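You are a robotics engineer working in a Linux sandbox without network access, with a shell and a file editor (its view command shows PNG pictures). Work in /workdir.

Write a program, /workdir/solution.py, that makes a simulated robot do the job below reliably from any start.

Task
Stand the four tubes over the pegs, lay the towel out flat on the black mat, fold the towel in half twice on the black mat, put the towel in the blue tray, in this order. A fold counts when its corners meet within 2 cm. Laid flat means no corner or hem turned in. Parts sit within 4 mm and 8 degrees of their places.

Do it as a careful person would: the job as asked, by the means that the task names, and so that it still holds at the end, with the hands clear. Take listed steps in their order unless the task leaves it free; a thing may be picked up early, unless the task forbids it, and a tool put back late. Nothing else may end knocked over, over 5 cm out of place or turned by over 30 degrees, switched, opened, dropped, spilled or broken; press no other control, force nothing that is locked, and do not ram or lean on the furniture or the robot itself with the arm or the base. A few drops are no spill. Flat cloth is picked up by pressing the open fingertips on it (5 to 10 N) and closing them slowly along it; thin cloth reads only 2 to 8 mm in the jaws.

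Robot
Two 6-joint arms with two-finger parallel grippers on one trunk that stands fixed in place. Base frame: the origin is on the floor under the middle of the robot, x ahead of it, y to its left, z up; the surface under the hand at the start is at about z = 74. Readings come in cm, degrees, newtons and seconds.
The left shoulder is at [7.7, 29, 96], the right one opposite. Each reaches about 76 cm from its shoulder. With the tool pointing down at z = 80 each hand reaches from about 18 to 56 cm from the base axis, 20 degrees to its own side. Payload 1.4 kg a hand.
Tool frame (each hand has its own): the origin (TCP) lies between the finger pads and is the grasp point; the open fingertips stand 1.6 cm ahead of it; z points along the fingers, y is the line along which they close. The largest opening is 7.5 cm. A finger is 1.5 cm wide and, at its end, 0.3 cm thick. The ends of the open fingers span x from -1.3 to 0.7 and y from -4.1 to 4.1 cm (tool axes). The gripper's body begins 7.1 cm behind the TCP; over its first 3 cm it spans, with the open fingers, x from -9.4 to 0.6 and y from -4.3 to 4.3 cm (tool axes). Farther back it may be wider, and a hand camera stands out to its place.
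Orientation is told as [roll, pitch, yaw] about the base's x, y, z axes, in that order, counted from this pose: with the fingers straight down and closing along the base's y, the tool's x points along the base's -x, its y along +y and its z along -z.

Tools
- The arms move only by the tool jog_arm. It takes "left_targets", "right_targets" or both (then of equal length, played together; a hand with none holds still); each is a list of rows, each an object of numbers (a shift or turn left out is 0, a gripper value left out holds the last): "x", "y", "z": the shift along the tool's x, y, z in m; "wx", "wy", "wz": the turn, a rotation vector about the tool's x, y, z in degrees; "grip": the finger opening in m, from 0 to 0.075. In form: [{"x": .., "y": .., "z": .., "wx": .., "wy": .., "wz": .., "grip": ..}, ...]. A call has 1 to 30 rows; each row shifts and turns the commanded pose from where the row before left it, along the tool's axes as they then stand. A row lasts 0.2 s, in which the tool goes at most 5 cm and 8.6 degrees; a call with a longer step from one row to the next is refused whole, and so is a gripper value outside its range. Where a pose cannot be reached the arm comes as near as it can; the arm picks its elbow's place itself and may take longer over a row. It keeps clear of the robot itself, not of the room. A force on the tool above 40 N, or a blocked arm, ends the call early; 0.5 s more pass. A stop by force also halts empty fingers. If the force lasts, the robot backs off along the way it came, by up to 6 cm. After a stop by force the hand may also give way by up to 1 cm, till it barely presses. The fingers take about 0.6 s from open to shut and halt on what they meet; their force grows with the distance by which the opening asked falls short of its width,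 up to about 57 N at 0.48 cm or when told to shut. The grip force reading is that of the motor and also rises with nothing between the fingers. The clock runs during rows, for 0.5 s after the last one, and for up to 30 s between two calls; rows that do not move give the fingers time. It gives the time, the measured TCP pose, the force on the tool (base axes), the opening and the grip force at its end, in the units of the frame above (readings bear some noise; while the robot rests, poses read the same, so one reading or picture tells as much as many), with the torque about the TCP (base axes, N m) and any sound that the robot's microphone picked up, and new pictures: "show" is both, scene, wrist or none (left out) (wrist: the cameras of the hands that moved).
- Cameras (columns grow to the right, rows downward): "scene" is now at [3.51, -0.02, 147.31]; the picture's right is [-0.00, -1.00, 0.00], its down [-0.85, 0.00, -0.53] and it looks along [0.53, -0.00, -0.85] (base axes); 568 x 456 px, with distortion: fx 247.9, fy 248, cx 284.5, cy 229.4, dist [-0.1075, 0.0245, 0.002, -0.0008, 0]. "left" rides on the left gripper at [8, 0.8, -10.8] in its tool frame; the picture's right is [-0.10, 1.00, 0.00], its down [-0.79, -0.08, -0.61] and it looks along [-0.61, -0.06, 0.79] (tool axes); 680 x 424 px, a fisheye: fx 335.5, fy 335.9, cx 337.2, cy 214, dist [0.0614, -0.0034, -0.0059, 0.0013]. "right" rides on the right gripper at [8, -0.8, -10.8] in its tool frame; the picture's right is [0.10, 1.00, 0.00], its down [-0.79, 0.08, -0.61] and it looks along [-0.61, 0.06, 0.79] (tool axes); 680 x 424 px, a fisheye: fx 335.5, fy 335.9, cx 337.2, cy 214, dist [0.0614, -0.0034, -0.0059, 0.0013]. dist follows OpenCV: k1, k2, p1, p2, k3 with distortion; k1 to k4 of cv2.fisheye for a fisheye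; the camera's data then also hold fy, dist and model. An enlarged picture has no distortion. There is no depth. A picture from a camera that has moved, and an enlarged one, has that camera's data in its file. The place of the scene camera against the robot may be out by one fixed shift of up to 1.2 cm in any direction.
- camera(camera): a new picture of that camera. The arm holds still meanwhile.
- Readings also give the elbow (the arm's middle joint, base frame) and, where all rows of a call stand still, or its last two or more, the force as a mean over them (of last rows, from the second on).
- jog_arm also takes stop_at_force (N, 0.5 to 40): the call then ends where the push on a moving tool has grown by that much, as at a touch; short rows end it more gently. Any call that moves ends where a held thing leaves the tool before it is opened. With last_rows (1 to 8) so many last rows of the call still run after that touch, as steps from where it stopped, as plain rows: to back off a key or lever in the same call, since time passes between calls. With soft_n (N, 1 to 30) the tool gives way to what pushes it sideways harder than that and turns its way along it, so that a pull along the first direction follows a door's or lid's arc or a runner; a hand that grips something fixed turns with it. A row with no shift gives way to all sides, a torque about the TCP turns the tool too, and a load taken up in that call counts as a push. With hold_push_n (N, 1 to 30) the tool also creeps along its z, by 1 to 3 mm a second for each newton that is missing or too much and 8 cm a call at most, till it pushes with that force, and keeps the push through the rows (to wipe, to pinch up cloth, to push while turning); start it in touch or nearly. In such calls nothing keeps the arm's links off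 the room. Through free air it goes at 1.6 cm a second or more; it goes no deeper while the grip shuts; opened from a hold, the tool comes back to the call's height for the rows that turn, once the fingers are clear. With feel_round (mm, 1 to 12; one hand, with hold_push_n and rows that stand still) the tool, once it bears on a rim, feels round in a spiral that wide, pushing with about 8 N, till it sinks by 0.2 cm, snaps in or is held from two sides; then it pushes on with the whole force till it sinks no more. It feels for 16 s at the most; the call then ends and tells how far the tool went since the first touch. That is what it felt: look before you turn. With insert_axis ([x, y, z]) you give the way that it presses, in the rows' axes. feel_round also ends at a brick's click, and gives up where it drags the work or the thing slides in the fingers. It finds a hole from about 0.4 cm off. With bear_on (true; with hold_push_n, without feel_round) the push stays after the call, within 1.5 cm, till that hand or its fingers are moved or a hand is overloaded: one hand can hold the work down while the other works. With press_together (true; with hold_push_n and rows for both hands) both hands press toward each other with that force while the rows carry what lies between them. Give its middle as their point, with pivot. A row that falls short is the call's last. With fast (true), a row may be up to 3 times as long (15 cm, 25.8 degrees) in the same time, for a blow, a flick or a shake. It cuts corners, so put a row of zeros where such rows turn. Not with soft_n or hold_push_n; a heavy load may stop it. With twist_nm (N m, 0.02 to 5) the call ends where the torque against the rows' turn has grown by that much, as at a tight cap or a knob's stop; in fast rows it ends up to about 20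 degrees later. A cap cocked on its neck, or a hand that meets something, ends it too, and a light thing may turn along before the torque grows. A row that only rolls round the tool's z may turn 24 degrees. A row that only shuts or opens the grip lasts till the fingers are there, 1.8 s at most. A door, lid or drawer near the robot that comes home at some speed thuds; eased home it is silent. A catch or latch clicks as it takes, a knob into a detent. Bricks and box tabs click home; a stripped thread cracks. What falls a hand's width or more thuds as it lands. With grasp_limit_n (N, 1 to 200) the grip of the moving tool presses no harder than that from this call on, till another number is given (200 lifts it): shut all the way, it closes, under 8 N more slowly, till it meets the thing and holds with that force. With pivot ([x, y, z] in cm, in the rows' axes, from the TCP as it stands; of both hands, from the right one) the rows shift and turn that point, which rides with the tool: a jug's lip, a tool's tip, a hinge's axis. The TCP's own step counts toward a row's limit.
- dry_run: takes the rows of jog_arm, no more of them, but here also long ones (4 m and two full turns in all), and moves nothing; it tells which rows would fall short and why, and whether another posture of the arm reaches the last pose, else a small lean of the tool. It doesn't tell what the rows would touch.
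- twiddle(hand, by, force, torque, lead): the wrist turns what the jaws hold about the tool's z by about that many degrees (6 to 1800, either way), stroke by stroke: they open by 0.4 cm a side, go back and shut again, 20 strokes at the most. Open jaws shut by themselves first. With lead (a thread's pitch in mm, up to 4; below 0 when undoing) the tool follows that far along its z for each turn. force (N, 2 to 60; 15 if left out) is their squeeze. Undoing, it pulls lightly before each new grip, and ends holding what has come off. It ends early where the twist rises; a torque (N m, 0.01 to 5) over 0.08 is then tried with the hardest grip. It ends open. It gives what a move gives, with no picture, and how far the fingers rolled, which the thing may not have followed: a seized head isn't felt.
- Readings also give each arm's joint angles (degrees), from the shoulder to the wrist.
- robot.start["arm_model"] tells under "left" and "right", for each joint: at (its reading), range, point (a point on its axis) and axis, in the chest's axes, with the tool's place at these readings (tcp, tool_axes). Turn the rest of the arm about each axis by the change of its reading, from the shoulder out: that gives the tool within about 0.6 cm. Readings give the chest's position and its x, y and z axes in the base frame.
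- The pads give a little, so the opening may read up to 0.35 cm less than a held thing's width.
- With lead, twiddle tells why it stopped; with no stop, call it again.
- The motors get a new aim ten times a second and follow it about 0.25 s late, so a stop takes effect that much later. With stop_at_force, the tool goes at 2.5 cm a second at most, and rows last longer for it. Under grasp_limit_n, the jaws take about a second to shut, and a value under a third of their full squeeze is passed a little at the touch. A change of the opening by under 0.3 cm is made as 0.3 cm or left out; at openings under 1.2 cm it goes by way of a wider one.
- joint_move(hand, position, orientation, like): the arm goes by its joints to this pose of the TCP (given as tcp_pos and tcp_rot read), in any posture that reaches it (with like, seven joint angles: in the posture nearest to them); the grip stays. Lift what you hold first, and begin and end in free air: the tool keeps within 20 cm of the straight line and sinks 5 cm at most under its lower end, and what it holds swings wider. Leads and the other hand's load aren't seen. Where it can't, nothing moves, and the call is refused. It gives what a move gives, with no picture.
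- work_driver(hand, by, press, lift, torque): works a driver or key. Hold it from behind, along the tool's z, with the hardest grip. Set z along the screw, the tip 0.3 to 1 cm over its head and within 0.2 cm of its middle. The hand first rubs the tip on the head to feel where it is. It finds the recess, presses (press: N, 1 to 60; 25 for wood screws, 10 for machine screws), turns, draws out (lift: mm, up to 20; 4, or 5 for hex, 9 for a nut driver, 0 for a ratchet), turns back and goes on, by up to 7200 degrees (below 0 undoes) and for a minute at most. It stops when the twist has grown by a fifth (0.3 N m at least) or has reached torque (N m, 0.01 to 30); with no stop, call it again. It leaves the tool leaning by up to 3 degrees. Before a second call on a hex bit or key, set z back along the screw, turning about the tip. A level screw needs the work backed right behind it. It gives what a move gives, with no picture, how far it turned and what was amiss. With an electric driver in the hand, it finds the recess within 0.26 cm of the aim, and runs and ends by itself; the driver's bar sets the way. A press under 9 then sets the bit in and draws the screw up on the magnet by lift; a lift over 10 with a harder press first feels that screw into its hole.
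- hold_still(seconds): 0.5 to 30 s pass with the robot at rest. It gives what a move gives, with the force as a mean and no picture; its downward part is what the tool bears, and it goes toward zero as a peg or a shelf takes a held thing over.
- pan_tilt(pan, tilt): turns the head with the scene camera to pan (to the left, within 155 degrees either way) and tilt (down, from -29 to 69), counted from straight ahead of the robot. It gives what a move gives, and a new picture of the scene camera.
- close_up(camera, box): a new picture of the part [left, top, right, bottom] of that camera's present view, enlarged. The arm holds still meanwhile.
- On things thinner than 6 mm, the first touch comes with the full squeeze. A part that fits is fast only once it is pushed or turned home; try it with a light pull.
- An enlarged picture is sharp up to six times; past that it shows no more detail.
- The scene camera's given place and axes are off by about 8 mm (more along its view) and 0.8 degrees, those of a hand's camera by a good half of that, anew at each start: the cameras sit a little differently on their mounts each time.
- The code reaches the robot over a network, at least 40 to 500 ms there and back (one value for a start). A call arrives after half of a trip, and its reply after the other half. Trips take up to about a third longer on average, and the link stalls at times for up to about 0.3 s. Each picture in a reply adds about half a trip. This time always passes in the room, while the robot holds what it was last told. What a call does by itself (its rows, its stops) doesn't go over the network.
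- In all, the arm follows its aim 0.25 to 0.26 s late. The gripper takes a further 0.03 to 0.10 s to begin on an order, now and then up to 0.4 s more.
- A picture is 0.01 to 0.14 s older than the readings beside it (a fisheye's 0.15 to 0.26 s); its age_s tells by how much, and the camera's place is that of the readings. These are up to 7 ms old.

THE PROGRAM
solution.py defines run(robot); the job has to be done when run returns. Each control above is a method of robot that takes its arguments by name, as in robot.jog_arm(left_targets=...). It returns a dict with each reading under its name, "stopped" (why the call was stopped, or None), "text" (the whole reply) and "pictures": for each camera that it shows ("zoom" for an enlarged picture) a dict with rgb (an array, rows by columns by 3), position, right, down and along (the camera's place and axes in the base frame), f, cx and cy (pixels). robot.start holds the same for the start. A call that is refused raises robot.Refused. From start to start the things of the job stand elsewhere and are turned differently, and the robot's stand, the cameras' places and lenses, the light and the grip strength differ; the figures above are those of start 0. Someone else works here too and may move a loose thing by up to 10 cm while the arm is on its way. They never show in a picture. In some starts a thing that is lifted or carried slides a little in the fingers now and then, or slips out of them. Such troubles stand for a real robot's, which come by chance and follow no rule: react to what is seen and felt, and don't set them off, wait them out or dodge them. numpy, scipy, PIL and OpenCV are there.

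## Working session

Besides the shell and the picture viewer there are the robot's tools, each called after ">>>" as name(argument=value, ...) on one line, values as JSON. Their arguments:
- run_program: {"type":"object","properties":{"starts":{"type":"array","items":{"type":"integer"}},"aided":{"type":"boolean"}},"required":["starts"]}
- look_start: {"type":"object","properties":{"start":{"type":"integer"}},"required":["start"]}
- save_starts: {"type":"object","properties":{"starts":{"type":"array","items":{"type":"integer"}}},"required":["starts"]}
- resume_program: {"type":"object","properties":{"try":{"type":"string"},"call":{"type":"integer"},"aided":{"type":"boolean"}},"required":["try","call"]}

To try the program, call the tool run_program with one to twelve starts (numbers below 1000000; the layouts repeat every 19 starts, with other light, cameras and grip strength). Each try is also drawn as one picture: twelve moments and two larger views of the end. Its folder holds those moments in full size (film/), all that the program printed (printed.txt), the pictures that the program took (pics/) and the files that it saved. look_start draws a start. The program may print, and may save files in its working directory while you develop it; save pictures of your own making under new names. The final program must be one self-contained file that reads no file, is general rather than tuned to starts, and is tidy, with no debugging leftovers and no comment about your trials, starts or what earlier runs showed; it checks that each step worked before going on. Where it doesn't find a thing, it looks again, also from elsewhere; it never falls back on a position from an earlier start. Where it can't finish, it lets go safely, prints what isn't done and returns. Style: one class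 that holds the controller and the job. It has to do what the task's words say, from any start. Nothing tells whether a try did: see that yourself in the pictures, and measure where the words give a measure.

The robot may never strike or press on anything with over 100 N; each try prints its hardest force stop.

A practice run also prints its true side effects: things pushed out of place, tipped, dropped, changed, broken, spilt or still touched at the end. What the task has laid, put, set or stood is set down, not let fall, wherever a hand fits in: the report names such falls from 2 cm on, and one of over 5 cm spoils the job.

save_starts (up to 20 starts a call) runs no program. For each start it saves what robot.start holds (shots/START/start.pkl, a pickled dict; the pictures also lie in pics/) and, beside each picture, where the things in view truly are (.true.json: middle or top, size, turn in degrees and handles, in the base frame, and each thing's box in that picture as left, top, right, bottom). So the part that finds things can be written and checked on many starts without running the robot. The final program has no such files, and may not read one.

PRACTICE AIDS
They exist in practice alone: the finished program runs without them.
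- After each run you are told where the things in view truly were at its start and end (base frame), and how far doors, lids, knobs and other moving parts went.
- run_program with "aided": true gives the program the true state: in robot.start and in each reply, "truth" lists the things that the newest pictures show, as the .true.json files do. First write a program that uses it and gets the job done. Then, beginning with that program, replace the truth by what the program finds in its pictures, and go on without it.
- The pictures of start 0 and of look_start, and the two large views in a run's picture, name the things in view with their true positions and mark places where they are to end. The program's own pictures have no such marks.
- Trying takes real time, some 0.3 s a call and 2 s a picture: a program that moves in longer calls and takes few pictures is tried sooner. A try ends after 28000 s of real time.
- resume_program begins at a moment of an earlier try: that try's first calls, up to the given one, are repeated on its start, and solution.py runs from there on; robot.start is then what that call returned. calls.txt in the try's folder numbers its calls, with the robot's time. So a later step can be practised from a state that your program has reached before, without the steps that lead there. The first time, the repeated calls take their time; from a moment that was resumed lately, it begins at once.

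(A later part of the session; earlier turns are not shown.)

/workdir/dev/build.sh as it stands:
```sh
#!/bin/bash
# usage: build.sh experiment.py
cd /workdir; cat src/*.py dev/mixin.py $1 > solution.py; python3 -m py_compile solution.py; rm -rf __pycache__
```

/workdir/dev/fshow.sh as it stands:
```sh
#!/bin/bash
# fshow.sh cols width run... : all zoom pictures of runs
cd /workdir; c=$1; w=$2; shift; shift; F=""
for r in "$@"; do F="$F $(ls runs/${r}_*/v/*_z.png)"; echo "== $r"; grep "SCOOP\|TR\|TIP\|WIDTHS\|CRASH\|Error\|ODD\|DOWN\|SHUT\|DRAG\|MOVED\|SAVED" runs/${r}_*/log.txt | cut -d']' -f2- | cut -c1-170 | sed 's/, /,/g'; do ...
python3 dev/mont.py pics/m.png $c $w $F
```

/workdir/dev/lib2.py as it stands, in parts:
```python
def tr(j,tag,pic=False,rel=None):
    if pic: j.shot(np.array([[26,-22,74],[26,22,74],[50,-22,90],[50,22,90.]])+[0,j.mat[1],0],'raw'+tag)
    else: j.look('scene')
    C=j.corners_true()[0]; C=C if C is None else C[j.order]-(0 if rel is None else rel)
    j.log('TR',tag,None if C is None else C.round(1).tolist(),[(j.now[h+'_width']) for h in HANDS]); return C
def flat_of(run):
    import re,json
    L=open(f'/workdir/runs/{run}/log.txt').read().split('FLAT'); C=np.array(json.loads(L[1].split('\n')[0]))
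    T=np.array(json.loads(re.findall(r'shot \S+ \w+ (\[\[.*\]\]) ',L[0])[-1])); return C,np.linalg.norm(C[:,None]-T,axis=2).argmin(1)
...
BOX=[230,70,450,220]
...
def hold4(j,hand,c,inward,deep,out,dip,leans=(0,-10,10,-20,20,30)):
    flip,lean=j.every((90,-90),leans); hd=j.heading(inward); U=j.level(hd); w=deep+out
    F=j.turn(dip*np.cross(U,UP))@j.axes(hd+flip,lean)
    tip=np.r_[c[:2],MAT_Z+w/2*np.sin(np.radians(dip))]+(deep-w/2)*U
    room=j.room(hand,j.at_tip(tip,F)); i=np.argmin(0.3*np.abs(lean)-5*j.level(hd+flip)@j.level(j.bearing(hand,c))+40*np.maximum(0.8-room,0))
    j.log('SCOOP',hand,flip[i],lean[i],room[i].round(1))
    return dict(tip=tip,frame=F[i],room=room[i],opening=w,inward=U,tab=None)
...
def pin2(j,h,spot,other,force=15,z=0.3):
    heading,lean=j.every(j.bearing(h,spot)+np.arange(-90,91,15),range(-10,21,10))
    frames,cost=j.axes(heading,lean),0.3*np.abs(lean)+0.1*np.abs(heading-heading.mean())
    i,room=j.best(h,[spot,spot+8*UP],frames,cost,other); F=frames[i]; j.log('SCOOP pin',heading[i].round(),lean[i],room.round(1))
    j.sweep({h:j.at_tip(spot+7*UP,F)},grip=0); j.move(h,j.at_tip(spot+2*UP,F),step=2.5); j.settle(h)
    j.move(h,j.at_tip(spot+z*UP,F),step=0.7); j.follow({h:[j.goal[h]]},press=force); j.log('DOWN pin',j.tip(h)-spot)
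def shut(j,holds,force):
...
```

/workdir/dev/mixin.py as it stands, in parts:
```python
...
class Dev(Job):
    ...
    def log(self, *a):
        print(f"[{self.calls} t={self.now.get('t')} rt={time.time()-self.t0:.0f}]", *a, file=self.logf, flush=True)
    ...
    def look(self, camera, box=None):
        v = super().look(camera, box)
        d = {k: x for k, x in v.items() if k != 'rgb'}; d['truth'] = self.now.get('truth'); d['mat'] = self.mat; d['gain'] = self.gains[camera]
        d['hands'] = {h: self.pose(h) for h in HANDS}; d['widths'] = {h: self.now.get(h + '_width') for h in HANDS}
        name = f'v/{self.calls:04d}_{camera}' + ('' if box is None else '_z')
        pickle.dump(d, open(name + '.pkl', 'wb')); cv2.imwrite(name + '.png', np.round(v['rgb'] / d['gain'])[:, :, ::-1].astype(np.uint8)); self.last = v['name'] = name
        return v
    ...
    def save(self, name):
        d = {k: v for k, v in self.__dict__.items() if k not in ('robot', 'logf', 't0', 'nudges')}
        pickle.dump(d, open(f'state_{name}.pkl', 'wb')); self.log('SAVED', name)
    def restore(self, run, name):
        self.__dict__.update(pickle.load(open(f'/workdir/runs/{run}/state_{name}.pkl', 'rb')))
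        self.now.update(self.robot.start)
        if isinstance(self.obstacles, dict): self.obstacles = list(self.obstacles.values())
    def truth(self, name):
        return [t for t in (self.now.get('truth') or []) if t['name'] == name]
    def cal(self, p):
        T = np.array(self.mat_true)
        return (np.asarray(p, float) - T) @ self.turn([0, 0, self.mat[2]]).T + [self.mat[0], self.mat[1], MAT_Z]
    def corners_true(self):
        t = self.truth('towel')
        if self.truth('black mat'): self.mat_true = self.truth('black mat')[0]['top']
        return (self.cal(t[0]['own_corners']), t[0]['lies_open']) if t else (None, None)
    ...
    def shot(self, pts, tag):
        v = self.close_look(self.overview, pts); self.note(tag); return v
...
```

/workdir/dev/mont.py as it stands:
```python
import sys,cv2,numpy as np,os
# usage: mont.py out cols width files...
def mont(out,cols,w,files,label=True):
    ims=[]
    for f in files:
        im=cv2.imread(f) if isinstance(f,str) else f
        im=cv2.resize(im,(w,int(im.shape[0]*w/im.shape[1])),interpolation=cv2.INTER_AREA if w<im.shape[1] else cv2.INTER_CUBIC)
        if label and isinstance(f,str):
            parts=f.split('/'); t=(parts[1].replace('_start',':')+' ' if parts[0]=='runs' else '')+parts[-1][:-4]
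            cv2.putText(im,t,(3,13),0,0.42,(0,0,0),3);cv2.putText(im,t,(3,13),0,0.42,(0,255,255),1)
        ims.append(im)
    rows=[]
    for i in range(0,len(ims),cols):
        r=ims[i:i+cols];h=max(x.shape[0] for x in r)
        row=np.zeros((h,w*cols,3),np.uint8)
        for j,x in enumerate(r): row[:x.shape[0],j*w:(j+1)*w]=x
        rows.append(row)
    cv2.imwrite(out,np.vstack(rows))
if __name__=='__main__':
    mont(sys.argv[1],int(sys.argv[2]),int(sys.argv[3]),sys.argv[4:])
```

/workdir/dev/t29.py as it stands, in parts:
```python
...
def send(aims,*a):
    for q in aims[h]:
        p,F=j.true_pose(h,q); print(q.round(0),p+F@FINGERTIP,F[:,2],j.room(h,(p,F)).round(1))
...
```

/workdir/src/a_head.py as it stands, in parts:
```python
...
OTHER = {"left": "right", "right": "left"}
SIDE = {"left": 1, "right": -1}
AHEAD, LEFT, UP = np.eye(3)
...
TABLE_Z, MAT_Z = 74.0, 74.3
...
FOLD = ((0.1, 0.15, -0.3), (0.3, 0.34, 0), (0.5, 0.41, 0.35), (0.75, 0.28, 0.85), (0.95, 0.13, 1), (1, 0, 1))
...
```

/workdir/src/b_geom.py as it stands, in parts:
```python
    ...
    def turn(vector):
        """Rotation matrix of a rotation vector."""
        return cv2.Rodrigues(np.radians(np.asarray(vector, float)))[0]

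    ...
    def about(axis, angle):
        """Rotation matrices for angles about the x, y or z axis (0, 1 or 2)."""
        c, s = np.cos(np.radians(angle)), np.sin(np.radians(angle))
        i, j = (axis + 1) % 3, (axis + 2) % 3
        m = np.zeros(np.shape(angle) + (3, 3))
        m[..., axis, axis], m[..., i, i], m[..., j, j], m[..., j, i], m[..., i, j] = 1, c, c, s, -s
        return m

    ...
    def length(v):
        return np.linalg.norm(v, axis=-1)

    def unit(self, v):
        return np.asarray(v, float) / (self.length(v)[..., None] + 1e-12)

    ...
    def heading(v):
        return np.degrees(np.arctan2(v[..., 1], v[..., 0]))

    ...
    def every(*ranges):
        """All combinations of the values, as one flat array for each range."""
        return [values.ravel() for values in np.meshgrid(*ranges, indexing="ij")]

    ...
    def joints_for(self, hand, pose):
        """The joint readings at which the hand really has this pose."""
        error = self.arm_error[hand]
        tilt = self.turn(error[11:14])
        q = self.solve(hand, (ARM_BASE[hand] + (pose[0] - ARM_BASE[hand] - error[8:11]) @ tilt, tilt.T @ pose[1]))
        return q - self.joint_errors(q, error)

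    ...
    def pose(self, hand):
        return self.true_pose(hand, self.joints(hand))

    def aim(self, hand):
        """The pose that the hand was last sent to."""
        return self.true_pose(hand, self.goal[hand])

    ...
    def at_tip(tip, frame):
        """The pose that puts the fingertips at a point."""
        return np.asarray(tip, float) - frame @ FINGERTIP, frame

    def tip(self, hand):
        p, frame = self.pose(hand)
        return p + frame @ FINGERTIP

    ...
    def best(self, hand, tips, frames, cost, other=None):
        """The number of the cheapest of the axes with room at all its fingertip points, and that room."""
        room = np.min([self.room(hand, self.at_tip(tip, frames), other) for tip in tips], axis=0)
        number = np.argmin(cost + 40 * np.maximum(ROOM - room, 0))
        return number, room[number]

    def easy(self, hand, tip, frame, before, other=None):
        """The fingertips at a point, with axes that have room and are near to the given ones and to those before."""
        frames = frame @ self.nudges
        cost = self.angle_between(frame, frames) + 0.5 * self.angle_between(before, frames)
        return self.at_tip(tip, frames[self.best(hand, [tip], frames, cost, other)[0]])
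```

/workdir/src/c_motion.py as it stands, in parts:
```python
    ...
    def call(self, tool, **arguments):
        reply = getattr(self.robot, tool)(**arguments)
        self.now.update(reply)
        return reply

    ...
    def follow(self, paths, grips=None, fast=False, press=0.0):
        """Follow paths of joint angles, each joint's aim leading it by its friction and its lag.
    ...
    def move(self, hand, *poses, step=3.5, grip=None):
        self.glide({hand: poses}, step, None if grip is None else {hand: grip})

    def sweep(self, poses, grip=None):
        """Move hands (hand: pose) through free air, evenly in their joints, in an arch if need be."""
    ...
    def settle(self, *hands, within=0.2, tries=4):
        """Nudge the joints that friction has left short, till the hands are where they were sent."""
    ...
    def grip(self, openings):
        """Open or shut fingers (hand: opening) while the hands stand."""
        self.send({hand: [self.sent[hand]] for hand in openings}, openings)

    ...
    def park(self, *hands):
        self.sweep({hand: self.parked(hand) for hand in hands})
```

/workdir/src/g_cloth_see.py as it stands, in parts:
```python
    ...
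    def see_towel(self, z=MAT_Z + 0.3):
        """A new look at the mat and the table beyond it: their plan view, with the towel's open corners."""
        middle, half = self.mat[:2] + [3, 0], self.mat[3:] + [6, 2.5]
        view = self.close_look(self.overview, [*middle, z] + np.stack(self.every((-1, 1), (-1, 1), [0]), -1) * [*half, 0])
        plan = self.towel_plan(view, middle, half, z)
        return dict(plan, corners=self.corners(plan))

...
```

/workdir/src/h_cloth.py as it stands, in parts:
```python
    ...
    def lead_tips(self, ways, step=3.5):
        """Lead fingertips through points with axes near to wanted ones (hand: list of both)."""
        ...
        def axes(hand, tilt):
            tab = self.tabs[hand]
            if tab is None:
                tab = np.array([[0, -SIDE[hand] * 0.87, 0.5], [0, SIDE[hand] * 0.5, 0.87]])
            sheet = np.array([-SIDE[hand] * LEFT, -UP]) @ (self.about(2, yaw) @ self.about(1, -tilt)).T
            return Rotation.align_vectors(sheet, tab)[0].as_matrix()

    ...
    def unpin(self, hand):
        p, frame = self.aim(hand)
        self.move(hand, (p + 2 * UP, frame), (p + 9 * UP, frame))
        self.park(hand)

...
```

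View /workdir/pics/m.png

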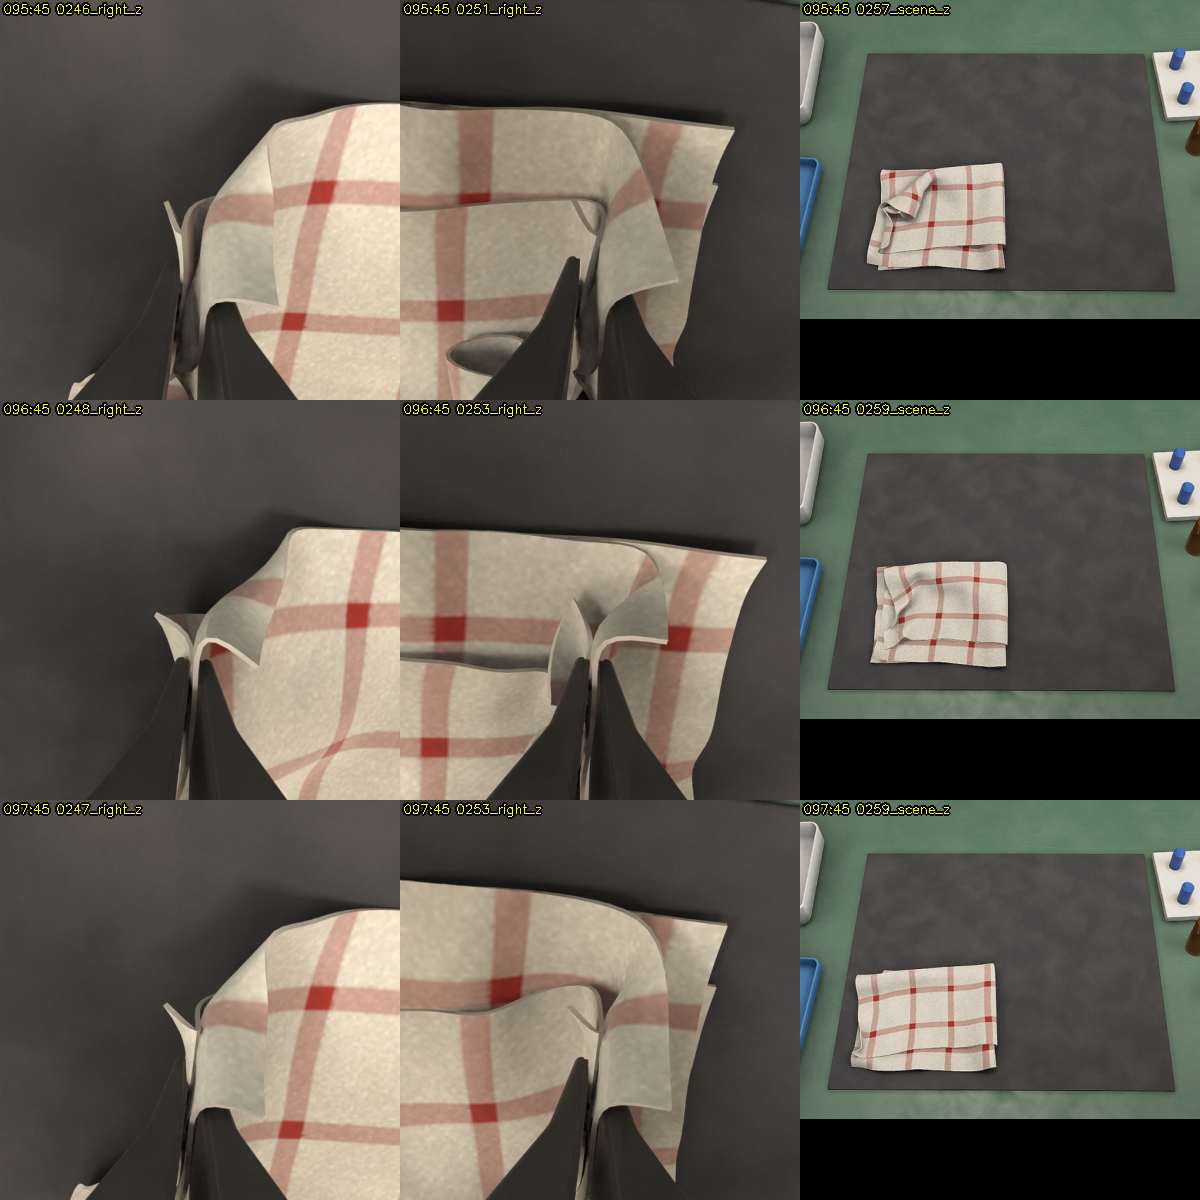

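```bash
cd /workdir; cat >> dev/lib2.py <<'E'
def flip2(j,start,end,ref,a=2.2,deep=4.2,out=0.8,dip=4.5,force=10,where=27,bulge=5,extra=0.7,tilt=20,h='right',shape=FOLD):
    along=j.unit(end-start); ahead=np.cross(UP,along)*SIDE[h]; o=OTHER[h]
    H=hold4(j,h,start+a*ahead,along,deep,out,dip,leans=(10,0,20,30))
    pin2(j,o,start+where*along+a*ahead,j.at_tip(H['tip'],H['frame']),12)
    shut(j,{h:H},force); p=np.r_[j.tip(h)[:2],MAT_Z]; tab=(p-start)@along+extra; j.log('TIP',j.tip(h)-start)
    j.move(h,j.at_tip(p+1.5*UP+0.7*along,H['frame']),step=1); j.unpin(o); j.look(h,BOX); tr(j,'lift',0,j.tip(h))
    way=end+((p-start)@ahead)*ahead-tab*along-p; way[2]=0; L=j.length(way)
    P=[(p+s*way+max(z*L,1.4)*UP+bulge*np.interp(s,[0,.3,.75,1],[0,1,1,0])*ahead,j.turn(t*tilt*np.cross(UP,along))@H['frame']) for s,z,t in shape]
    j.lead_tips({h:P},2); j.settle(h); j.log('TIP',j.tip(h)-end); tr(j,'end',0,end); j.tabs.pop(h); return p+way,along,ahead
def strokes(j,h,base,out,pts,step=1):
    F=j.aim(h)[1]; j.lead_tips({h:[(base+s*out+z*UP,F) for s,z in pts]},step)
def iron(j,h,spot,out,w=6,dip=3,force=10,share=0.5,z=0.6):
    flip,lean=j.every((90,-90),range(-20,31,10)); hd=j.heading(out); F=j.turn(dip*np.cross(out,UP))@j.axes(hd+flip,lean); spot=np.r_[spot[:2],MAT_Z+z]
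    i,room=j.best(h,[spot,spot+3*out,spot+7*UP],F,np.abs(lean)); F=F[i]; n=F[:,1]*np.sign(F[:,1]@out)
    j.sweep({h:j.at_tip(spot+7*UP,F)},grip=1.0); j.move(h,j.at_tip(spot+2.5*UP,F),step=2.5); j.settle(h); j.move(h,j.at_tip(spot,F),step=0.7); j.follow({h:[j.goal[h]]},press=force); a=j.tip(h)-spot
    ws=np.arange(1.5,w+.1,0.5); lead=j.sent[h]-j.goal[h]; Q=[j.joints_for(h,j.at_tip(spot+share*(x-1)/2*n,F)) for x in ws]; j.send({h:[q+lead for q in Q]},{h:ws}); j.goal[h]=Q[-1]
    j.log('DRAG',room.round(1),a,j.tip(h)-spot,(w-1)/2,j.pose(h)[1][:,1]); j.look(h,[170,40,510,260]); p=j.tip(h)
    j.move(h,j.at_tip(p+2*UP,F),step=1); j.move(h,j.at_tip(p+7*UP,F))
E
cat dev/lib2.py > dev/e40.py; cat >> dev/e40.py <<'E'
def main(j):
    run='065_start45'; j.restore(run,'fold1'); C,j.order=flat_of(run); A=tr(j,'start'); B=A.copy(); B[:,2]=MAT_Z; k=j.run_no-98; h='right'
    base,along,ahead=flip2(j,B[1],B[0],A,a=[2.2,2.2,1.3][k]); end=B[0]
    j.grip({h:1.5})
    if k in (0,2):
        strokes(j,h,base,along,((0.2,1.9),(1.5,1.9),(2.5,1.6),(3.6,1.4),(3.8,4))); tr(j,'turned',0,end); j.look(h,BOX)
        strokes(j,h,base,along,((0.5,4),(0.8,1.4),(2,1.1),(3.6,1.0),(3.8,4))); tr(j,'again',0,end); j.look(h,BOX); strokes(j,h,base,along,((2,10),),3); j.park(h)
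    else:
        strokes(j,h,base,along,((0,3),(0,5))); strokes(j,h,base,along,((0,10),),3); j.park(h); tr(j,'open',0,end); j.see_towel()
        iron(j,'left',base-3*along-0.8*ahead,along,w=7); j.park('left'); tr(j,'ironed',0,end)
    j.see_towel(tag='fold2'); j.save('fold2')
E
dev/build.sh dev/e40.py
```

```text
(no output)
```

>>> resume_program(try="065_start45", call=227, aided=true)

```text
start 45: the program ran to its end; ended at 457 s after 34 calls; force stops 0; side effects: none; picture: runs/098_start45/film.png
truly, at the start (base frame, cm): peg drainer middle [55.0, -24.6, 76.5], turned -86.0 degrees; rinsed tube middle [61.5, -34.4, 77.3], turned -159.0 degrees; rinsed tube middle [44.9, -22.8, 77.3], turned 165.0 degrees; rinsed tube middle [37.8, -25.8, 77.3], turned -52.0 degrees; rinsed tube middle [35.7, -33.3, 77.3], turned -124.0 degrees; towel middle [55.4, 40.7, 75.9], its own corners [[50.9, 46.1, 77.2], [50.3, 31.8, 74.5], [63.6, 32.1, 74.5], [62.6, 49.1, 74.8]], 30% lying open; black mat top [43.0, 3.5, 74.3], turned -90.0 degrees; tray top [33.5, 39.2, 74.4], turned -93.0 degrees; blue tray middle [33.5, 39.2, 75.1], turned -93.0 degrees; low tub middle [55.8, 40.6, 76.0], turned -88.0 degrees
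truly, at the end (base frame, cm): peg drainer middle [55.0, -24.6, 76.5], turned -86.0 degrees; rinsed tube middle [61.5, -34.4, 77.3], turned -159.0 degrees; rinsed tube middle [44.9, -22.8, 77.3], turned 165.0 degrees; rinsed tube middle [37.8, -25.8, 77.3], turned -52.0 degrees; rinsed tube middle [35.7, -33.3, 77.3], turned -124.0 degrees; towel middle [34.7, 11.7, 74.9], its own corners [[28.7, 18.1, 75.7], [29.0, 19.2, 74.4], [27.9, 19.2, 75.2], [29.6, 19.9, 75.0]], 27% lying open; black mat top [43.0, 3.5, 74.3], turned -90.0 degrees; tray top [33.5, 39.2, 74.4], turned -93.0 degrees; blue tray middle [33.5, 39.2, 75.1], turned -93.0 degrees; low tub middle [55.8, 40.6, 76.0], turned -88.0 degrees
```

>>> resume_program(try="065_start45", call=227, aided=true)

```text
start 45: the program ran to its end; ended at 472 s after 42 calls; force stops 0; side effects: none; picture: runs/099_start45/film.png
truly, at the start (base frame, cm): peg drainer middle [55.0, -24.6, 76.5], turned -86.0 degrees; rinsed tube middle [61.5, -34.4, 77.3], turned -159.0 degrees; rinsed tube middle [44.9, -22.8, 77.3], turned 165.0 degrees; rinsed tube middle [37.8, -25.8, 77.3], turned -52.0 degrees; rinsed tube middle [35.7, -33.3, 77.3], turned -124.0 degrees; towel middle [55.4, 40.7, 75.9], its own corners [[50.9, 46.1, 77.2], [50.3, 31.8, 74.5], [63.6, 32.1, 74.5], [62.6, 49.1, 74.8]], 30% lying open; black mat top [43.0, 3.5, 74.3], turned -90.0 degrees; tray top [33.5, 39.2, 74.4], turned -93.0 degrees; blue tray middle [33.5, 39.2, 75.1], turned -93.0 degrees; low tub middle [55.8, 40.6, 76.0], turned -88.0 degrees
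truly, at the end (base frame, cm): peg drainer middle [55.0, -24.6, 76.5], turned -86.0 degrees; rinsed tube middle [61.5, -34.4, 77.3], turned -159.0 degrees; rinsed tube middle [44.9, -22.8, 77.3], turned 165.0 degrees; rinsed tube middle [37.8, -25.8, 77.3], turned -52.0 degrees; rinsed tube middle [35.7, -33.3, 77.3], turned -124.0 degrees; towel middle [34.7, 11.7, 74.9], its own corners [[30.0, 19.5, 75.3], [29.0, 19.2, 74.4], [27.9, 19.3, 74.4], [27.7, 19.8, 74.4]], 27% lying open; black mat top [43.0, 3.5, 74.3], turned -90.0 degrees; tray top [33.5, 39.2, 74.4], turned -93.0 degrees; blue tray middle [33.5, 39.2, 75.1], turned -93.0 degrees; low tub middle [55.8, 40.6, 76.0], turned -88.0 degrees
```

>>> resume_program(try="065_start45", call=227, aided=true)

```text
start 45: the program ran to its end; ended at 453 s after 30 calls; force stops 0; side effects: none; picture: runs/100_start45/film.png
truly, at the start (base frame, cm): peg drainer middle [55.0, -24.6, 76.5], turned -86.0 degrees; rinsed tube middle [61.5, -34.4, 77.3], turned -159.0 degrees; rinsed tube middle [44.9, -22.8, 77.3], turned 165.0 degrees; rinsed tube middle [37.8, -25.8, 77.3], turned -52.0 degrees; rinsed tube middle [35.7, -33.3, 77.3], turned -124.0 degrees; towel middle [55.4, 40.7, 75.9], its own corners [[50.9, 46.1, 77.2], [50.3, 31.8, 74.5], [63.6, 32.1, 74.5], [62.6, 49.1, 74.8]], 30% lying open; black mat top [43.0, 3.5, 74.3], turned -90.0 degrees; tray top [33.5, 39.2, 74.4], turned -93.0 degrees; blue tray middle [33.5, 39.2, 75.1], turned -93.0 degrees; low tub middle [55.8, 40.6, 76.0], turned -88.0 degrees
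truly, at the end (base frame, cm): peg drainer middle [55.0, -24.6, 76.5], turned -86.0 degrees; rinsed tube middle [61.5, -34.4, 77.3], turned -159.0 degrees; rinsed tube middle [44.9, -22.8, 77.3], turned 165.0 degrees; rinsed tube middle [37.8, -25.8, 77.3], turned -52.0 degrees; rinsed tube middle [35.7, -33.3, 77.3], turned -124.0 degrees; towel middle [35.0, 12.2, 74.9], its own corners [[30.3, 20.7, 75.0], [29.0, 19.2, 74.4], [28.2, 19.6, 74.6], [28.7, 20.9, 74.4]], 27% lying open; black mat top [43.0, 3.5, 74.3], turned -90.0 degrees; tray top [33.5, 39.2, 74.4], turned -93.0 degrees; blue tray middle [33.5, 39.2, 75.1], turned -93.0 degrees; low tub middle [55.8, 40.6, 76.0], turned -88.0 degrees
```

```bash
cd /workdir; dev/fshow.sh 4 380 098 099 100 | grep -v "start\|pin"
```

```text
== 098
 SCOOP right -90 0 3.5
 SHUT [-0.34 -0.38 -0.5 ] [-0.25  0.4  -0.46] 0.46 17.6
 TIP [ 1.91  2.15 -0.26]
 TR lift [[-3.0,30.7,-1.3],[-1.9,-0.1,-0.3],[-4.0,30.7,-0.3],[-1.1,0.9,3.1]] [0.0,0.28]
 TIP [ 1.98 -2.78  1.28]
 TR end [[-0.1,0.0,0.2],[0.3,-3.5,1.1],[-1.4,0.0,0.8],[0.8,-2.0,4.0]] [0.0,0.28]
 TR turned [[-0.2,0.0,0.1],[-0.3,-2.1,1.1],[-1.3,0.0,0.9],[0.4,0.7,0.8]] [0.0,1.48]
 TR again [[-0.2,0.0,0.1],[-0.5,-1.1,1.4],[-1.3,0.0,0.9],[0.4,0.7,0.7]] [0.0,1.48]
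 SAVED fold2
== 099
 SCOOP right -90 0 3.5
 SHUT [-0.09 -0.3  -0.45] [-0.06  0.45 -0.45] 0.24 60.5
 TIP [ 2.1   2.2  -0.26]
 TR lift [[-3.3,30.6,-1.2],[-1.8,-0.2,1.4],[-4.1,30.7,-0.2],[-0.9,1.0,2.7]] [0.0,0.24]
 TIP [ 2.21 -2.72  1.44]
 TR end [[-0.2,0.0,0.2],[0.4,-2.9,2.7],[-1.2,0.1,0.9],[0.1,-2.0,4.5]] [0.0,0.24]
 TR open [[-0.2,0.0,0.1],[0.4,-1.0,1.8],[-1.3,0.1,0.1],[-1.4,1.0,0.1]] [0.0,1.54]
 DRAG 2.4 [-0.24  0.05 -0.58] [-0.31  2.43 -0.25] 3.0 [-0.01  1.    0.09]
 TR ironed [[-0.2,0.0,0.1],[0.8,0.3,1.0],[-1.3,0.1,0.1],[-1.5,0.6,0.1]] [6.96,1.54]
 SAVED fold2
== 100
 SCOOP right -90 0 2.7
 SHUT [-0.1  -0.31 -0.44] [-0.55 -0.28 -0.46] 0.32 14.7
 TIP [ 0.71  1.45 -0.26]
 TR lift [[-1.6,31.7,-1.2],[-1.3,-0.1,1.3],[-2.1,32.2,-0.4],[-0.8,1.1,1.7]] [0.0,0.32]
 TIP [ 0.86 -2.05  1.32]
 TR end [[-0.2,0.0,0.1],[-0.4,-2.0,2.6],[-1.0,0.5,0.3],[-0.3,-0.7,3.0]] [0.0,0.32]
 TR turned [[-0.2,0.0,0.1],[1.1,1.3,0.6],[-1.0,0.4,0.2],[-0.6,1.7,0.1]] [0.0,1.52]
 TR again [[-0.2,0.0,0.1],[1.1,1.5,0.7],[-1.0,0.4,0.3],[-0.5,1.7,0.1]] [0.0,1.52]
 SAVED fold2
```

View /workdir/pics/m.png

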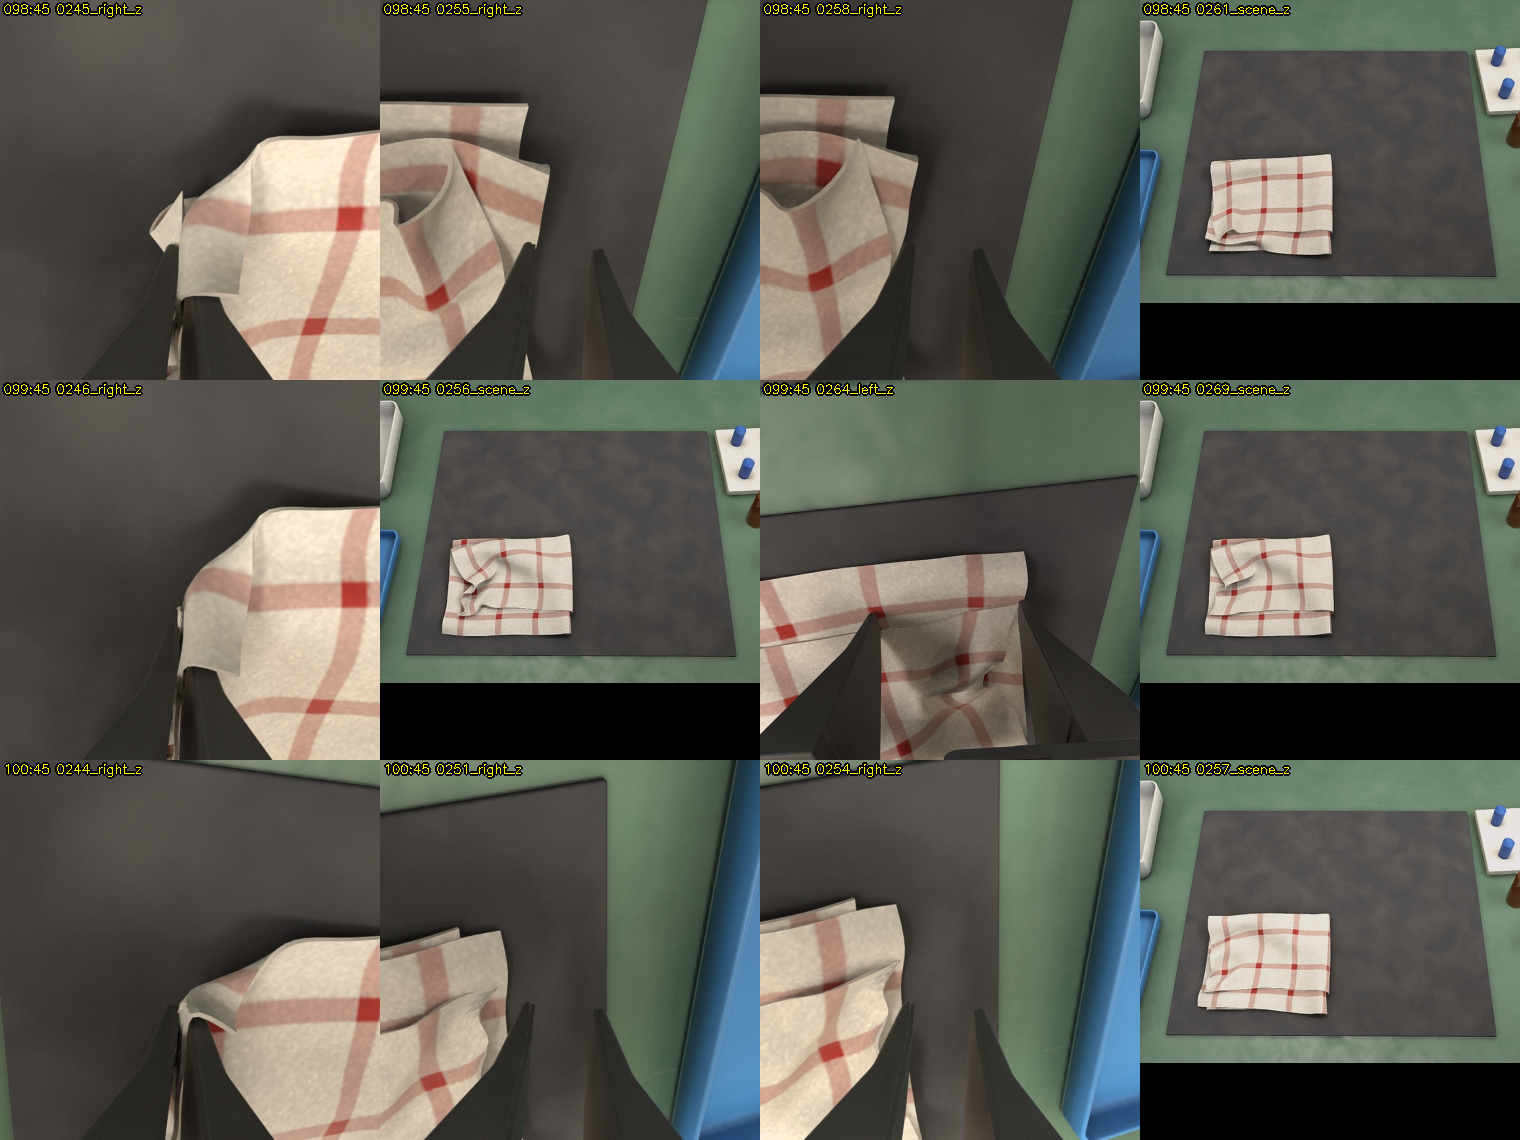

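```bash
cd /workdir; cat dev/e26.py; for r in runs/05[5-9]_start65 runs/06[01]_start65; do echo == $r; grep -h "TR\|shot" $r/log.txt | cut -d']' -f2- | sed 's/, /,/g' | cut -c1-140; done
```

```text
def edge_hold(j,hand,point,inward,deep=2.5,opening=3.5,dip=1.5,other=None):
    off,flip,lean=j.every(range(-20,21,10),(90,-90),range(-30,61,10))
    hd=j.heading(inward)+off; U=j.level(hd); F=j.axes(hd+flip,lean)
    F=Rotation.from_rotvec(-dip*np.cross(UP,U),degrees=True).as_matrix()@F
    tips=np.r_[point[:2],MAT_Z]+(deep-opening/2)*U
    cost=0.3*np.abs(lean)+np.abs(off)-5*j.level(hd+flip)@j.level(j.bearing(hand,tips[0]))
    i,room=j.best(hand,[tips,tips+7*UP],F,cost,other)
    j.log('hold',hand,off[i],flip[i],lean[i],room)
    return dict(tip=tips[i],frame=F[i],room=room,tab=None,opening=opening,inward=U[i])
def fold_over(j,holds,ends,shape,step=2.0):
    ways={}
    for h,H in holds.items():
        a,b=H['tip'],ends[h]; L=j.length(b-a); axis=np.cross(j.unit(b-a),UP); F=H['frame']; ways[h]=[]
        for s,z,t in shape:
            ways[h].append(j.easy(h,a+s*(b-a)+max(z*L,1.2)*UP,j.turn(-t*axis)@H['frame'],F)); F=ways[h][-1][1]
    j.glide(ways,step); j.settle(*holds)
    for h in holds: j.say(h,'end')
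def release(j,holds,back,low=0.7,far=3.5):
    j.grip(dict.fromkeys(holds,1.5)); ways={}
    for h in holds:
        p,F=j.aim(h); t=p+F@FINGERTIP; t[2]=MAT_Z; ways[h]=[]
        for s,z in ((0.7,low+0.2),(far/2,low),(far,low),(far+0.5,3),(far-1,10)):
            ways[h].append(j.easy(h,t+s*back+z*UP,F)); F=ways[h][-1][1]
    j.glide({h:w[:4] for h,w in ways.items()},1.0); j.glide({h:w[4:] for h,w in ways.items()}); j.park(*holds)
def in_tool(j,hands,tag):
    if j.wrist:
        for h in hands: j.look(h,[277,140,397,215])
    j.look('scene'); C=j.corners_true()[0]
    for h in hands:
        t=j.tip(h); c=C[np.argmin(j.length(C-t))]; j.log('TAB',tag,h,(c-t)@j.pose(h)[1],j.now[h+'_width'],j.now[h+'_gripper_force'])

def anchor(j,h,p,other=None):
    hd,ln=j.every(j.bearing(h,p)+np.arange(-60,61,20),range(0,41,10)); F=j.axes(hd,ln)
    F=F[j.best(h,[p,p+8*UP],F,0.3*abs(ln-20)+0.1*abs(hd-j.bearing(h,p)),other)[0]]
    j.sweep({h:j.at_tip(p+7*UP,F)},grip=0); j.move(h,j.at_tip(p+1.5*UP,F)); j.move(h,j.at_tip(p+0.2*UP,F),step=0.8); j.follow({h:[j.goal[h]]},press=12)
    return F
def main(j):
    j.restore('054_start65','fold2'); j.wrist=1; h='right'
    plan=j.see_towel('a'); P=plan['grid'][plan['cloth']]; x=(P[:,0].max()+P[:,0].min())/2
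    Q=P[abs(P[:,0]-x)<2]; a=np.array([x,Q[:,1].min(),MAT_Z]); b=np.array([x,Q[:,1].max(),MAT_Z]); j.log(a,b)
    mode=j.run_no-60; p=b-5*LEFT
    if mode==0:
        tilt=66; w=3.5; F=j.axes(0,0,tilt); low=F[:,1]*-np.sign(F[2,1]); at=lambda p:j.at_tip(p-(w/2+0.15)*low,F)
        G=anchor(j,'left',p,at(a))
        j.sweep({h:at(a-2*LEFT+7*UP)},grip=w); j.move(h,at(a-2*LEFT+1.2*UP),step=2.5); j.settle(h); j.move(h,at(a-2*LEFT+0.1*UP),step=0.5)
        j.log('lowtip',j.tip(h)+(w/2+.15)*low-a); j.say(h,'under')
        j.follow({h:[j.joints_for(h,at(a+s*LEFT+0.1*UP)) for s in np.arange(-2,3.1,0.5)]},press=1); j.say(h,'under'); j.look(h,[240,110,440,235])
        j.log('lowtip',j.tip(h)+(w/2+.15)*low-a)
        j.grip({h:0}); j.say(h,'shut'); j.look(h,[240,110,440,235]); tilts=(35,10)
    else:
        holds={h:edge_hold(j,h,a,LEFT,deep=1.6,opening=3.0,dip=7)}; holds[h]['tip']+=0.3*UP
        G=anchor(j,'left',p,j.at_tip(holds[h]['tip'],holds[h]['frame'])); j.pinch(holds); in_tool(j,holds,'lift'); tilts=(0,0)
    j.move('left',j.at_tip(p+8*UP,G)); j.park('left')
    t=j.tip(h); t[2]=MAT_Z
    j.move(h,j.at_tip(t+[0,-3,4],j.axes(0,0,tilts[0])),j.at_tip(t+[0,-10,5],j.axes(0,0,tilts[1])),step=1.5); j.see_towel('drag'); F=j.axes(0,0,0)
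    j.move(h,j.at_tip(t+[0,-14,1.2],F),step=1.5); j.grip({h:3}); j.move(h,j.at_tip(t+[0,-16,3],F),j.at_tip(t+[0,-15,8],F),step=1.5); j.park(h)
    j.see_towel('end'); j.save('end')
== runs/056_start65
 shot v/0164_scene_z a [[27.8,17.8,76.0],[27.8,15.7,74.6],[27.2,15.5,74.6],[29.4,15.5,74.9]] 0.27 [2.52 0.63 2.22 3.01]
 shot v/0179_scene_z drag [[29.0,4.7,76.9],[28.5,4.8,74.8],[28.0,4.8,74.8],[29.9,2.5,75.0]] 0.24 [2.16 0.5  2.99 3.04]
 shot v/0184_scene_z end [[29.1,2.5,76.8],[28.7,2.5,74.7],[28.1,2.5,74.7],[29.9,0.2,75.0]] 0.27 [2.14 0.6  3.   3.06]
== runs/057_start65
 shot v/0164_scene_z a [[27.8,17.8,76.0],[27.8,15.7,74.6],[27.2,15.5,74.6],[29.4,15.5,74.9]] 0.27 [2.52 0.63 2.22 3.01]
 shot v/0185_scene_z drag [[28.9,5.8,76.8],[28.6,4.5,74.8],[28.1,4.9,74.7],[30.0,3.5,75.1]] 0.24 [2.4  0.65 2.39 3.06]
 shot v/0190_scene_z end [[29.3,3.9,76.7],[28.8,2.4,74.8],[28.4,3.1,74.8],[30.2,1.4,75.1]] 0.27 [2.47 0.81 2.57 3.13]
== runs/058_start65
 shot v/0164_scene_z a [[27.8,17.8,76.0],[27.8,15.7,74.6],[27.2,15.5,74.6],[29.4,15.5,74.9]] 0.27 [2.52 0.63 2.22 3.01]
== runs/059_start65
 shot v/0164_scene_z a [[27.8,17.8,76.0],[27.8,15.7,74.6],[27.2,15.5,74.6],[29.4,15.5,74.9]] 0.27 [2.52 0.63 2.22 3.01]
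== runs/060_start65
 shot v/0164_scene_z a [[27.8,17.8,76.0],[27.8,15.7,74.6],[27.2,15.5,74.6],[29.4,15.5,74.9]] 0.27 [2.52 0.63 2.22 3.01]
 shot v/0180_scene_z drag [[27.4,6.1,76.5],[27.6,5.5,74.7],[27.1,5.7,74.6],[28.6,4.2,75.2]] 0.22 [1.91 0.55 2.2  2.6 ]
 shot v/0185_scene_z end [[27.5,4.3,76.6],[27.6,3.7,74.7],[27.2,3.9,74.6],[28.6,2.3,75.2]] 0.27 [1.99 0.46 2.21 2.68]
== runs/061_start65
 shot v/0164_scene_z a [[27.8,17.8,76.0],[27.8,15.7,74.6],[27.2,15.5,74.6],[29.4,15.5,74.9]] 0.27 [2.52 0.63 2.22 3.01]
 shot v/0185_scene_z drag [[30.9,6.8,76.8],[30.0,5.3,74.8],[29.4,5.4,74.8],[31.1,3.8,75.2]] 0.25 [2.66 0.61 2.37 3.41]
 shot v/0190_scene_z end [[31.3,4.2,76.7],[30.3,2.8,74.7],[29.7,2.8,74.8],[31.3,1.2,75.2]] 0.27 [2.64 0.61 2.37 3.36]
```

```bash
cd /workdir; cat >> dev/lib2.py <<'E'
def trd(j,tag,ref):
    j.look('scene'); C=j.corners_true()[0]
    if C is None: j.look('left'); C=j.corners_true()[0]
    if C is None: return j.log('TR',tag,None)
    C=C[j.order]; j.log('TR',tag,C[0].round(1).tolist(),(C-C[0]-(ref-ref[0]))[[2,3,1]].round(1).tolist(),'pair',np.linalg.norm(C[:,None]-C,axis=2).max().round(2),j.now['left_width'])
def to_tray(j,A,edge='roll',deep=3.0,out=1.0,dip=7,force=8,t2=45,pin=0,pics=1):
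    T=j.truth('blue tray')[0]; tray=j.cal(T['centre']); tray[2]=74.4; yaw=T['yaw']+90; h='left'
    plan=j.see_towel(); P=plan['grid'][plan['cloth']]; lo,hi=np.percentile(P,(1,99),axis=0); mid=(lo+hi)/2
    inward,size=(LEFT,16.75) if edge=='roll' else (-AHEAD,12.75); Q=P[abs((P-mid)@np.cross(UP,inward))<1]; c=Q[np.argmin(Q@inward)]
    H=hold4(j,h,c,inward,deep,out,dip,leans=(0,-10,10,-20,20,30)); shut(j,{h:H},force); trd(j,'shut',A); j.look(h,BOX)
    p=np.r_[j.tip(h)[:2],MAT_Z]; L=size-2.3; F=j.turn(-dip*np.cross(inward,UP))@H['frame']
    j.lead_tips({h:[(p+s*L*inward+z*L*UP,F) for s,z in ((0.05,0.25),(0.3,0.65),(0.7,1),(0.9,1.3))]},2); trd(j,'up',A)
    if pics: j.shot(j.tip(h)+np.array([[-12,-12,0],[12,12,-20],[-12,12,-20],[12,-12,0.]]),'raw')
    R=j.about(2,yaw); d=R@inward; E=tray-(size/2-2.3+0.7)*d; G=lambda t:j.turn(t*np.cross(d,UP))@R@F
    j.lead_tips({h:[(E+(L+1.5)*d+(L+5)*UP,G(0.2*t2))]}); j.call('hold_still',seconds=0.7)
    j.lead_tips({h:[(E+s*L*d+(z*L+0.0)*UP,G(t*t2)) for s,z,t in ((1.05,1.05,0.3),(0.62,0.66,0.6),(0.3,0.35,0.9),(0.1,0.17,1),(0,0.08,1))]},2); j.log('TIP',j.tip(h)-E,j.pose(h)[1][:,2]); trd(j,'down',A)
    q,F=j.aim(h); j.grip({h:2.5}); j.tabs.pop(h); j.move(h,(q-3*F[:,2],F),step=1); j.move(h,(q-3*F[:,2]+6*UP,F))
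    j.sweep({h:j.easy(h,tray+18*UP,j.axes(0,0),j.axes(0,0))},grip=7.5); j.call('hold_still',seconds=0.5); j.look(h,[120,0,560,330]); trd(j,'end',A); j.park(h)
E
cat dev/lib2.py > dev/e41.py; cat >> dev/e41.py <<'E'
def main(j):
    j.restore('100_start45','fold2'); C,j.order=flat_of('065_start45'); A=tr(j,'start'); k=j.run_no-101
    to_tray(j,A,**[dict(),dict(edge='far',t2=30),dict(dip=3,deep=3.5)][k])
E
dev/build.sh dev/e41.py; tail -n 3 runs/100_start45/calls.txt | cut -c1-100
```

```text
255 448.1 s jog_arm
256 452.5 s jog_arm
257 452.6 s close_up
```

>>> resume_program(try="100_start45", call=257, aided=true)

```text
start 45: the program ran to its end; ended at 496 s after 26 calls; force stops 0; side effects: none; picture: runs/101_start45/film.png
truly, at the start (base frame, cm): peg drainer middle [55.0, -24.6, 76.5], turned -86.0 degrees; rinsed tube middle [61.5, -34.4, 77.3], turned -159.0 degrees; rinsed tube middle [44.9, -22.8, 77.3], turned 165.0 degrees; rinsed tube middle [37.8, -25.8, 77.3], turned -52.0 degrees; rinsed tube middle [35.7, -33.3, 77.3], turned -124.0 degrees; towel middle [55.4, 40.7, 75.9], its own corners [[50.9, 46.1, 77.2], [50.3, 31.8, 74.5], [63.6, 32.1, 74.5], [62.6, 49.1, 74.8]], 30% lying open; black mat top [43.0, 3.5, 74.3], turned -90.0 degrees; tray top [33.5, 39.2, 74.4], turned -93.0 degrees; blue tray middle [33.5, 39.2, 75.1], turned -93.0 degrees; low tub middle [55.8, 40.6, 76.0], turned -88.0 degrees
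truly, at the end (base frame, cm): peg drainer middle [55.0, -24.6, 76.5], turned -86.0 degrees; rinsed tube middle [61.5, -34.4, 77.3], turned -159.0 degrees; rinsed tube middle [44.9, -22.8, 77.3], turned 165.0 degrees; rinsed tube middle [37.8, -25.8, 77.3], turned -52.0 degrees; rinsed tube middle [35.7, -33.3, 77.3], turned -124.0 degrees; towel middle [34.4, 39.0, 75.1], its own corners [[26.8, 46.0, 75.2], [29.3, 45.1, 74.5], [28.0, 46.3, 74.6], [28.8, 48.2, 74.5]], 28% lying open; black mat top [43.0, 3.5, 74.3], turned -90.0 degrees; tray top [33.5, 39.2, 74.4], turned -93.0 degrees; blue tray middle [33.5, 39.2, 75.1], turned -93.0 degrees; low tub middle [55.8, 40.6, 76.0], turned -88.0 degrees
```

```bash
cd /workdir; dev/fshow.sh 4 380 101
```

```text
== 101
 TR start [[28.3,18.6,74.4],[29.7,20.1,75.0],[27.5,19.0,74.6],[28.1,20.3,74.4]] [0.0,1.52]
 SCOOP left -90 0 5.5
 SHUT [-0.25  0.16 -0.27] [-0.32 -0.11 -0.2 ] 0.8 30.4
 TR shut [28.3,18.6,74.4] [[-0.2,-0.5,-0.2],[-0.1,-1.1,0.2],[-0.8,-1.5,0.3]] pair 1.75 0.8
 TR up [28.9,13.4,78.0] [[-0.1,0.9,-0.4],[-0.8,-0.4,-0.4],[-3.5,1.4,0.8]] pair 3.9 0.44
 TIP [0.04 0.24 1.14] [ 0.04  0.71 -0.71]
 TR down [28.8,44.5,74.5] [[-0.5,0.8,-0.1],[-0.2,1.4,0.0],[-3.9,-0.7,0.1]] pair 3.19 0.42
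 TR end [28.8,44.5,74.5] [[-0.5,0.8,-0.1],[-0.2,1.4,0.0],[-3.8,-0.6,0.1]] pair 3.14 7.48
```

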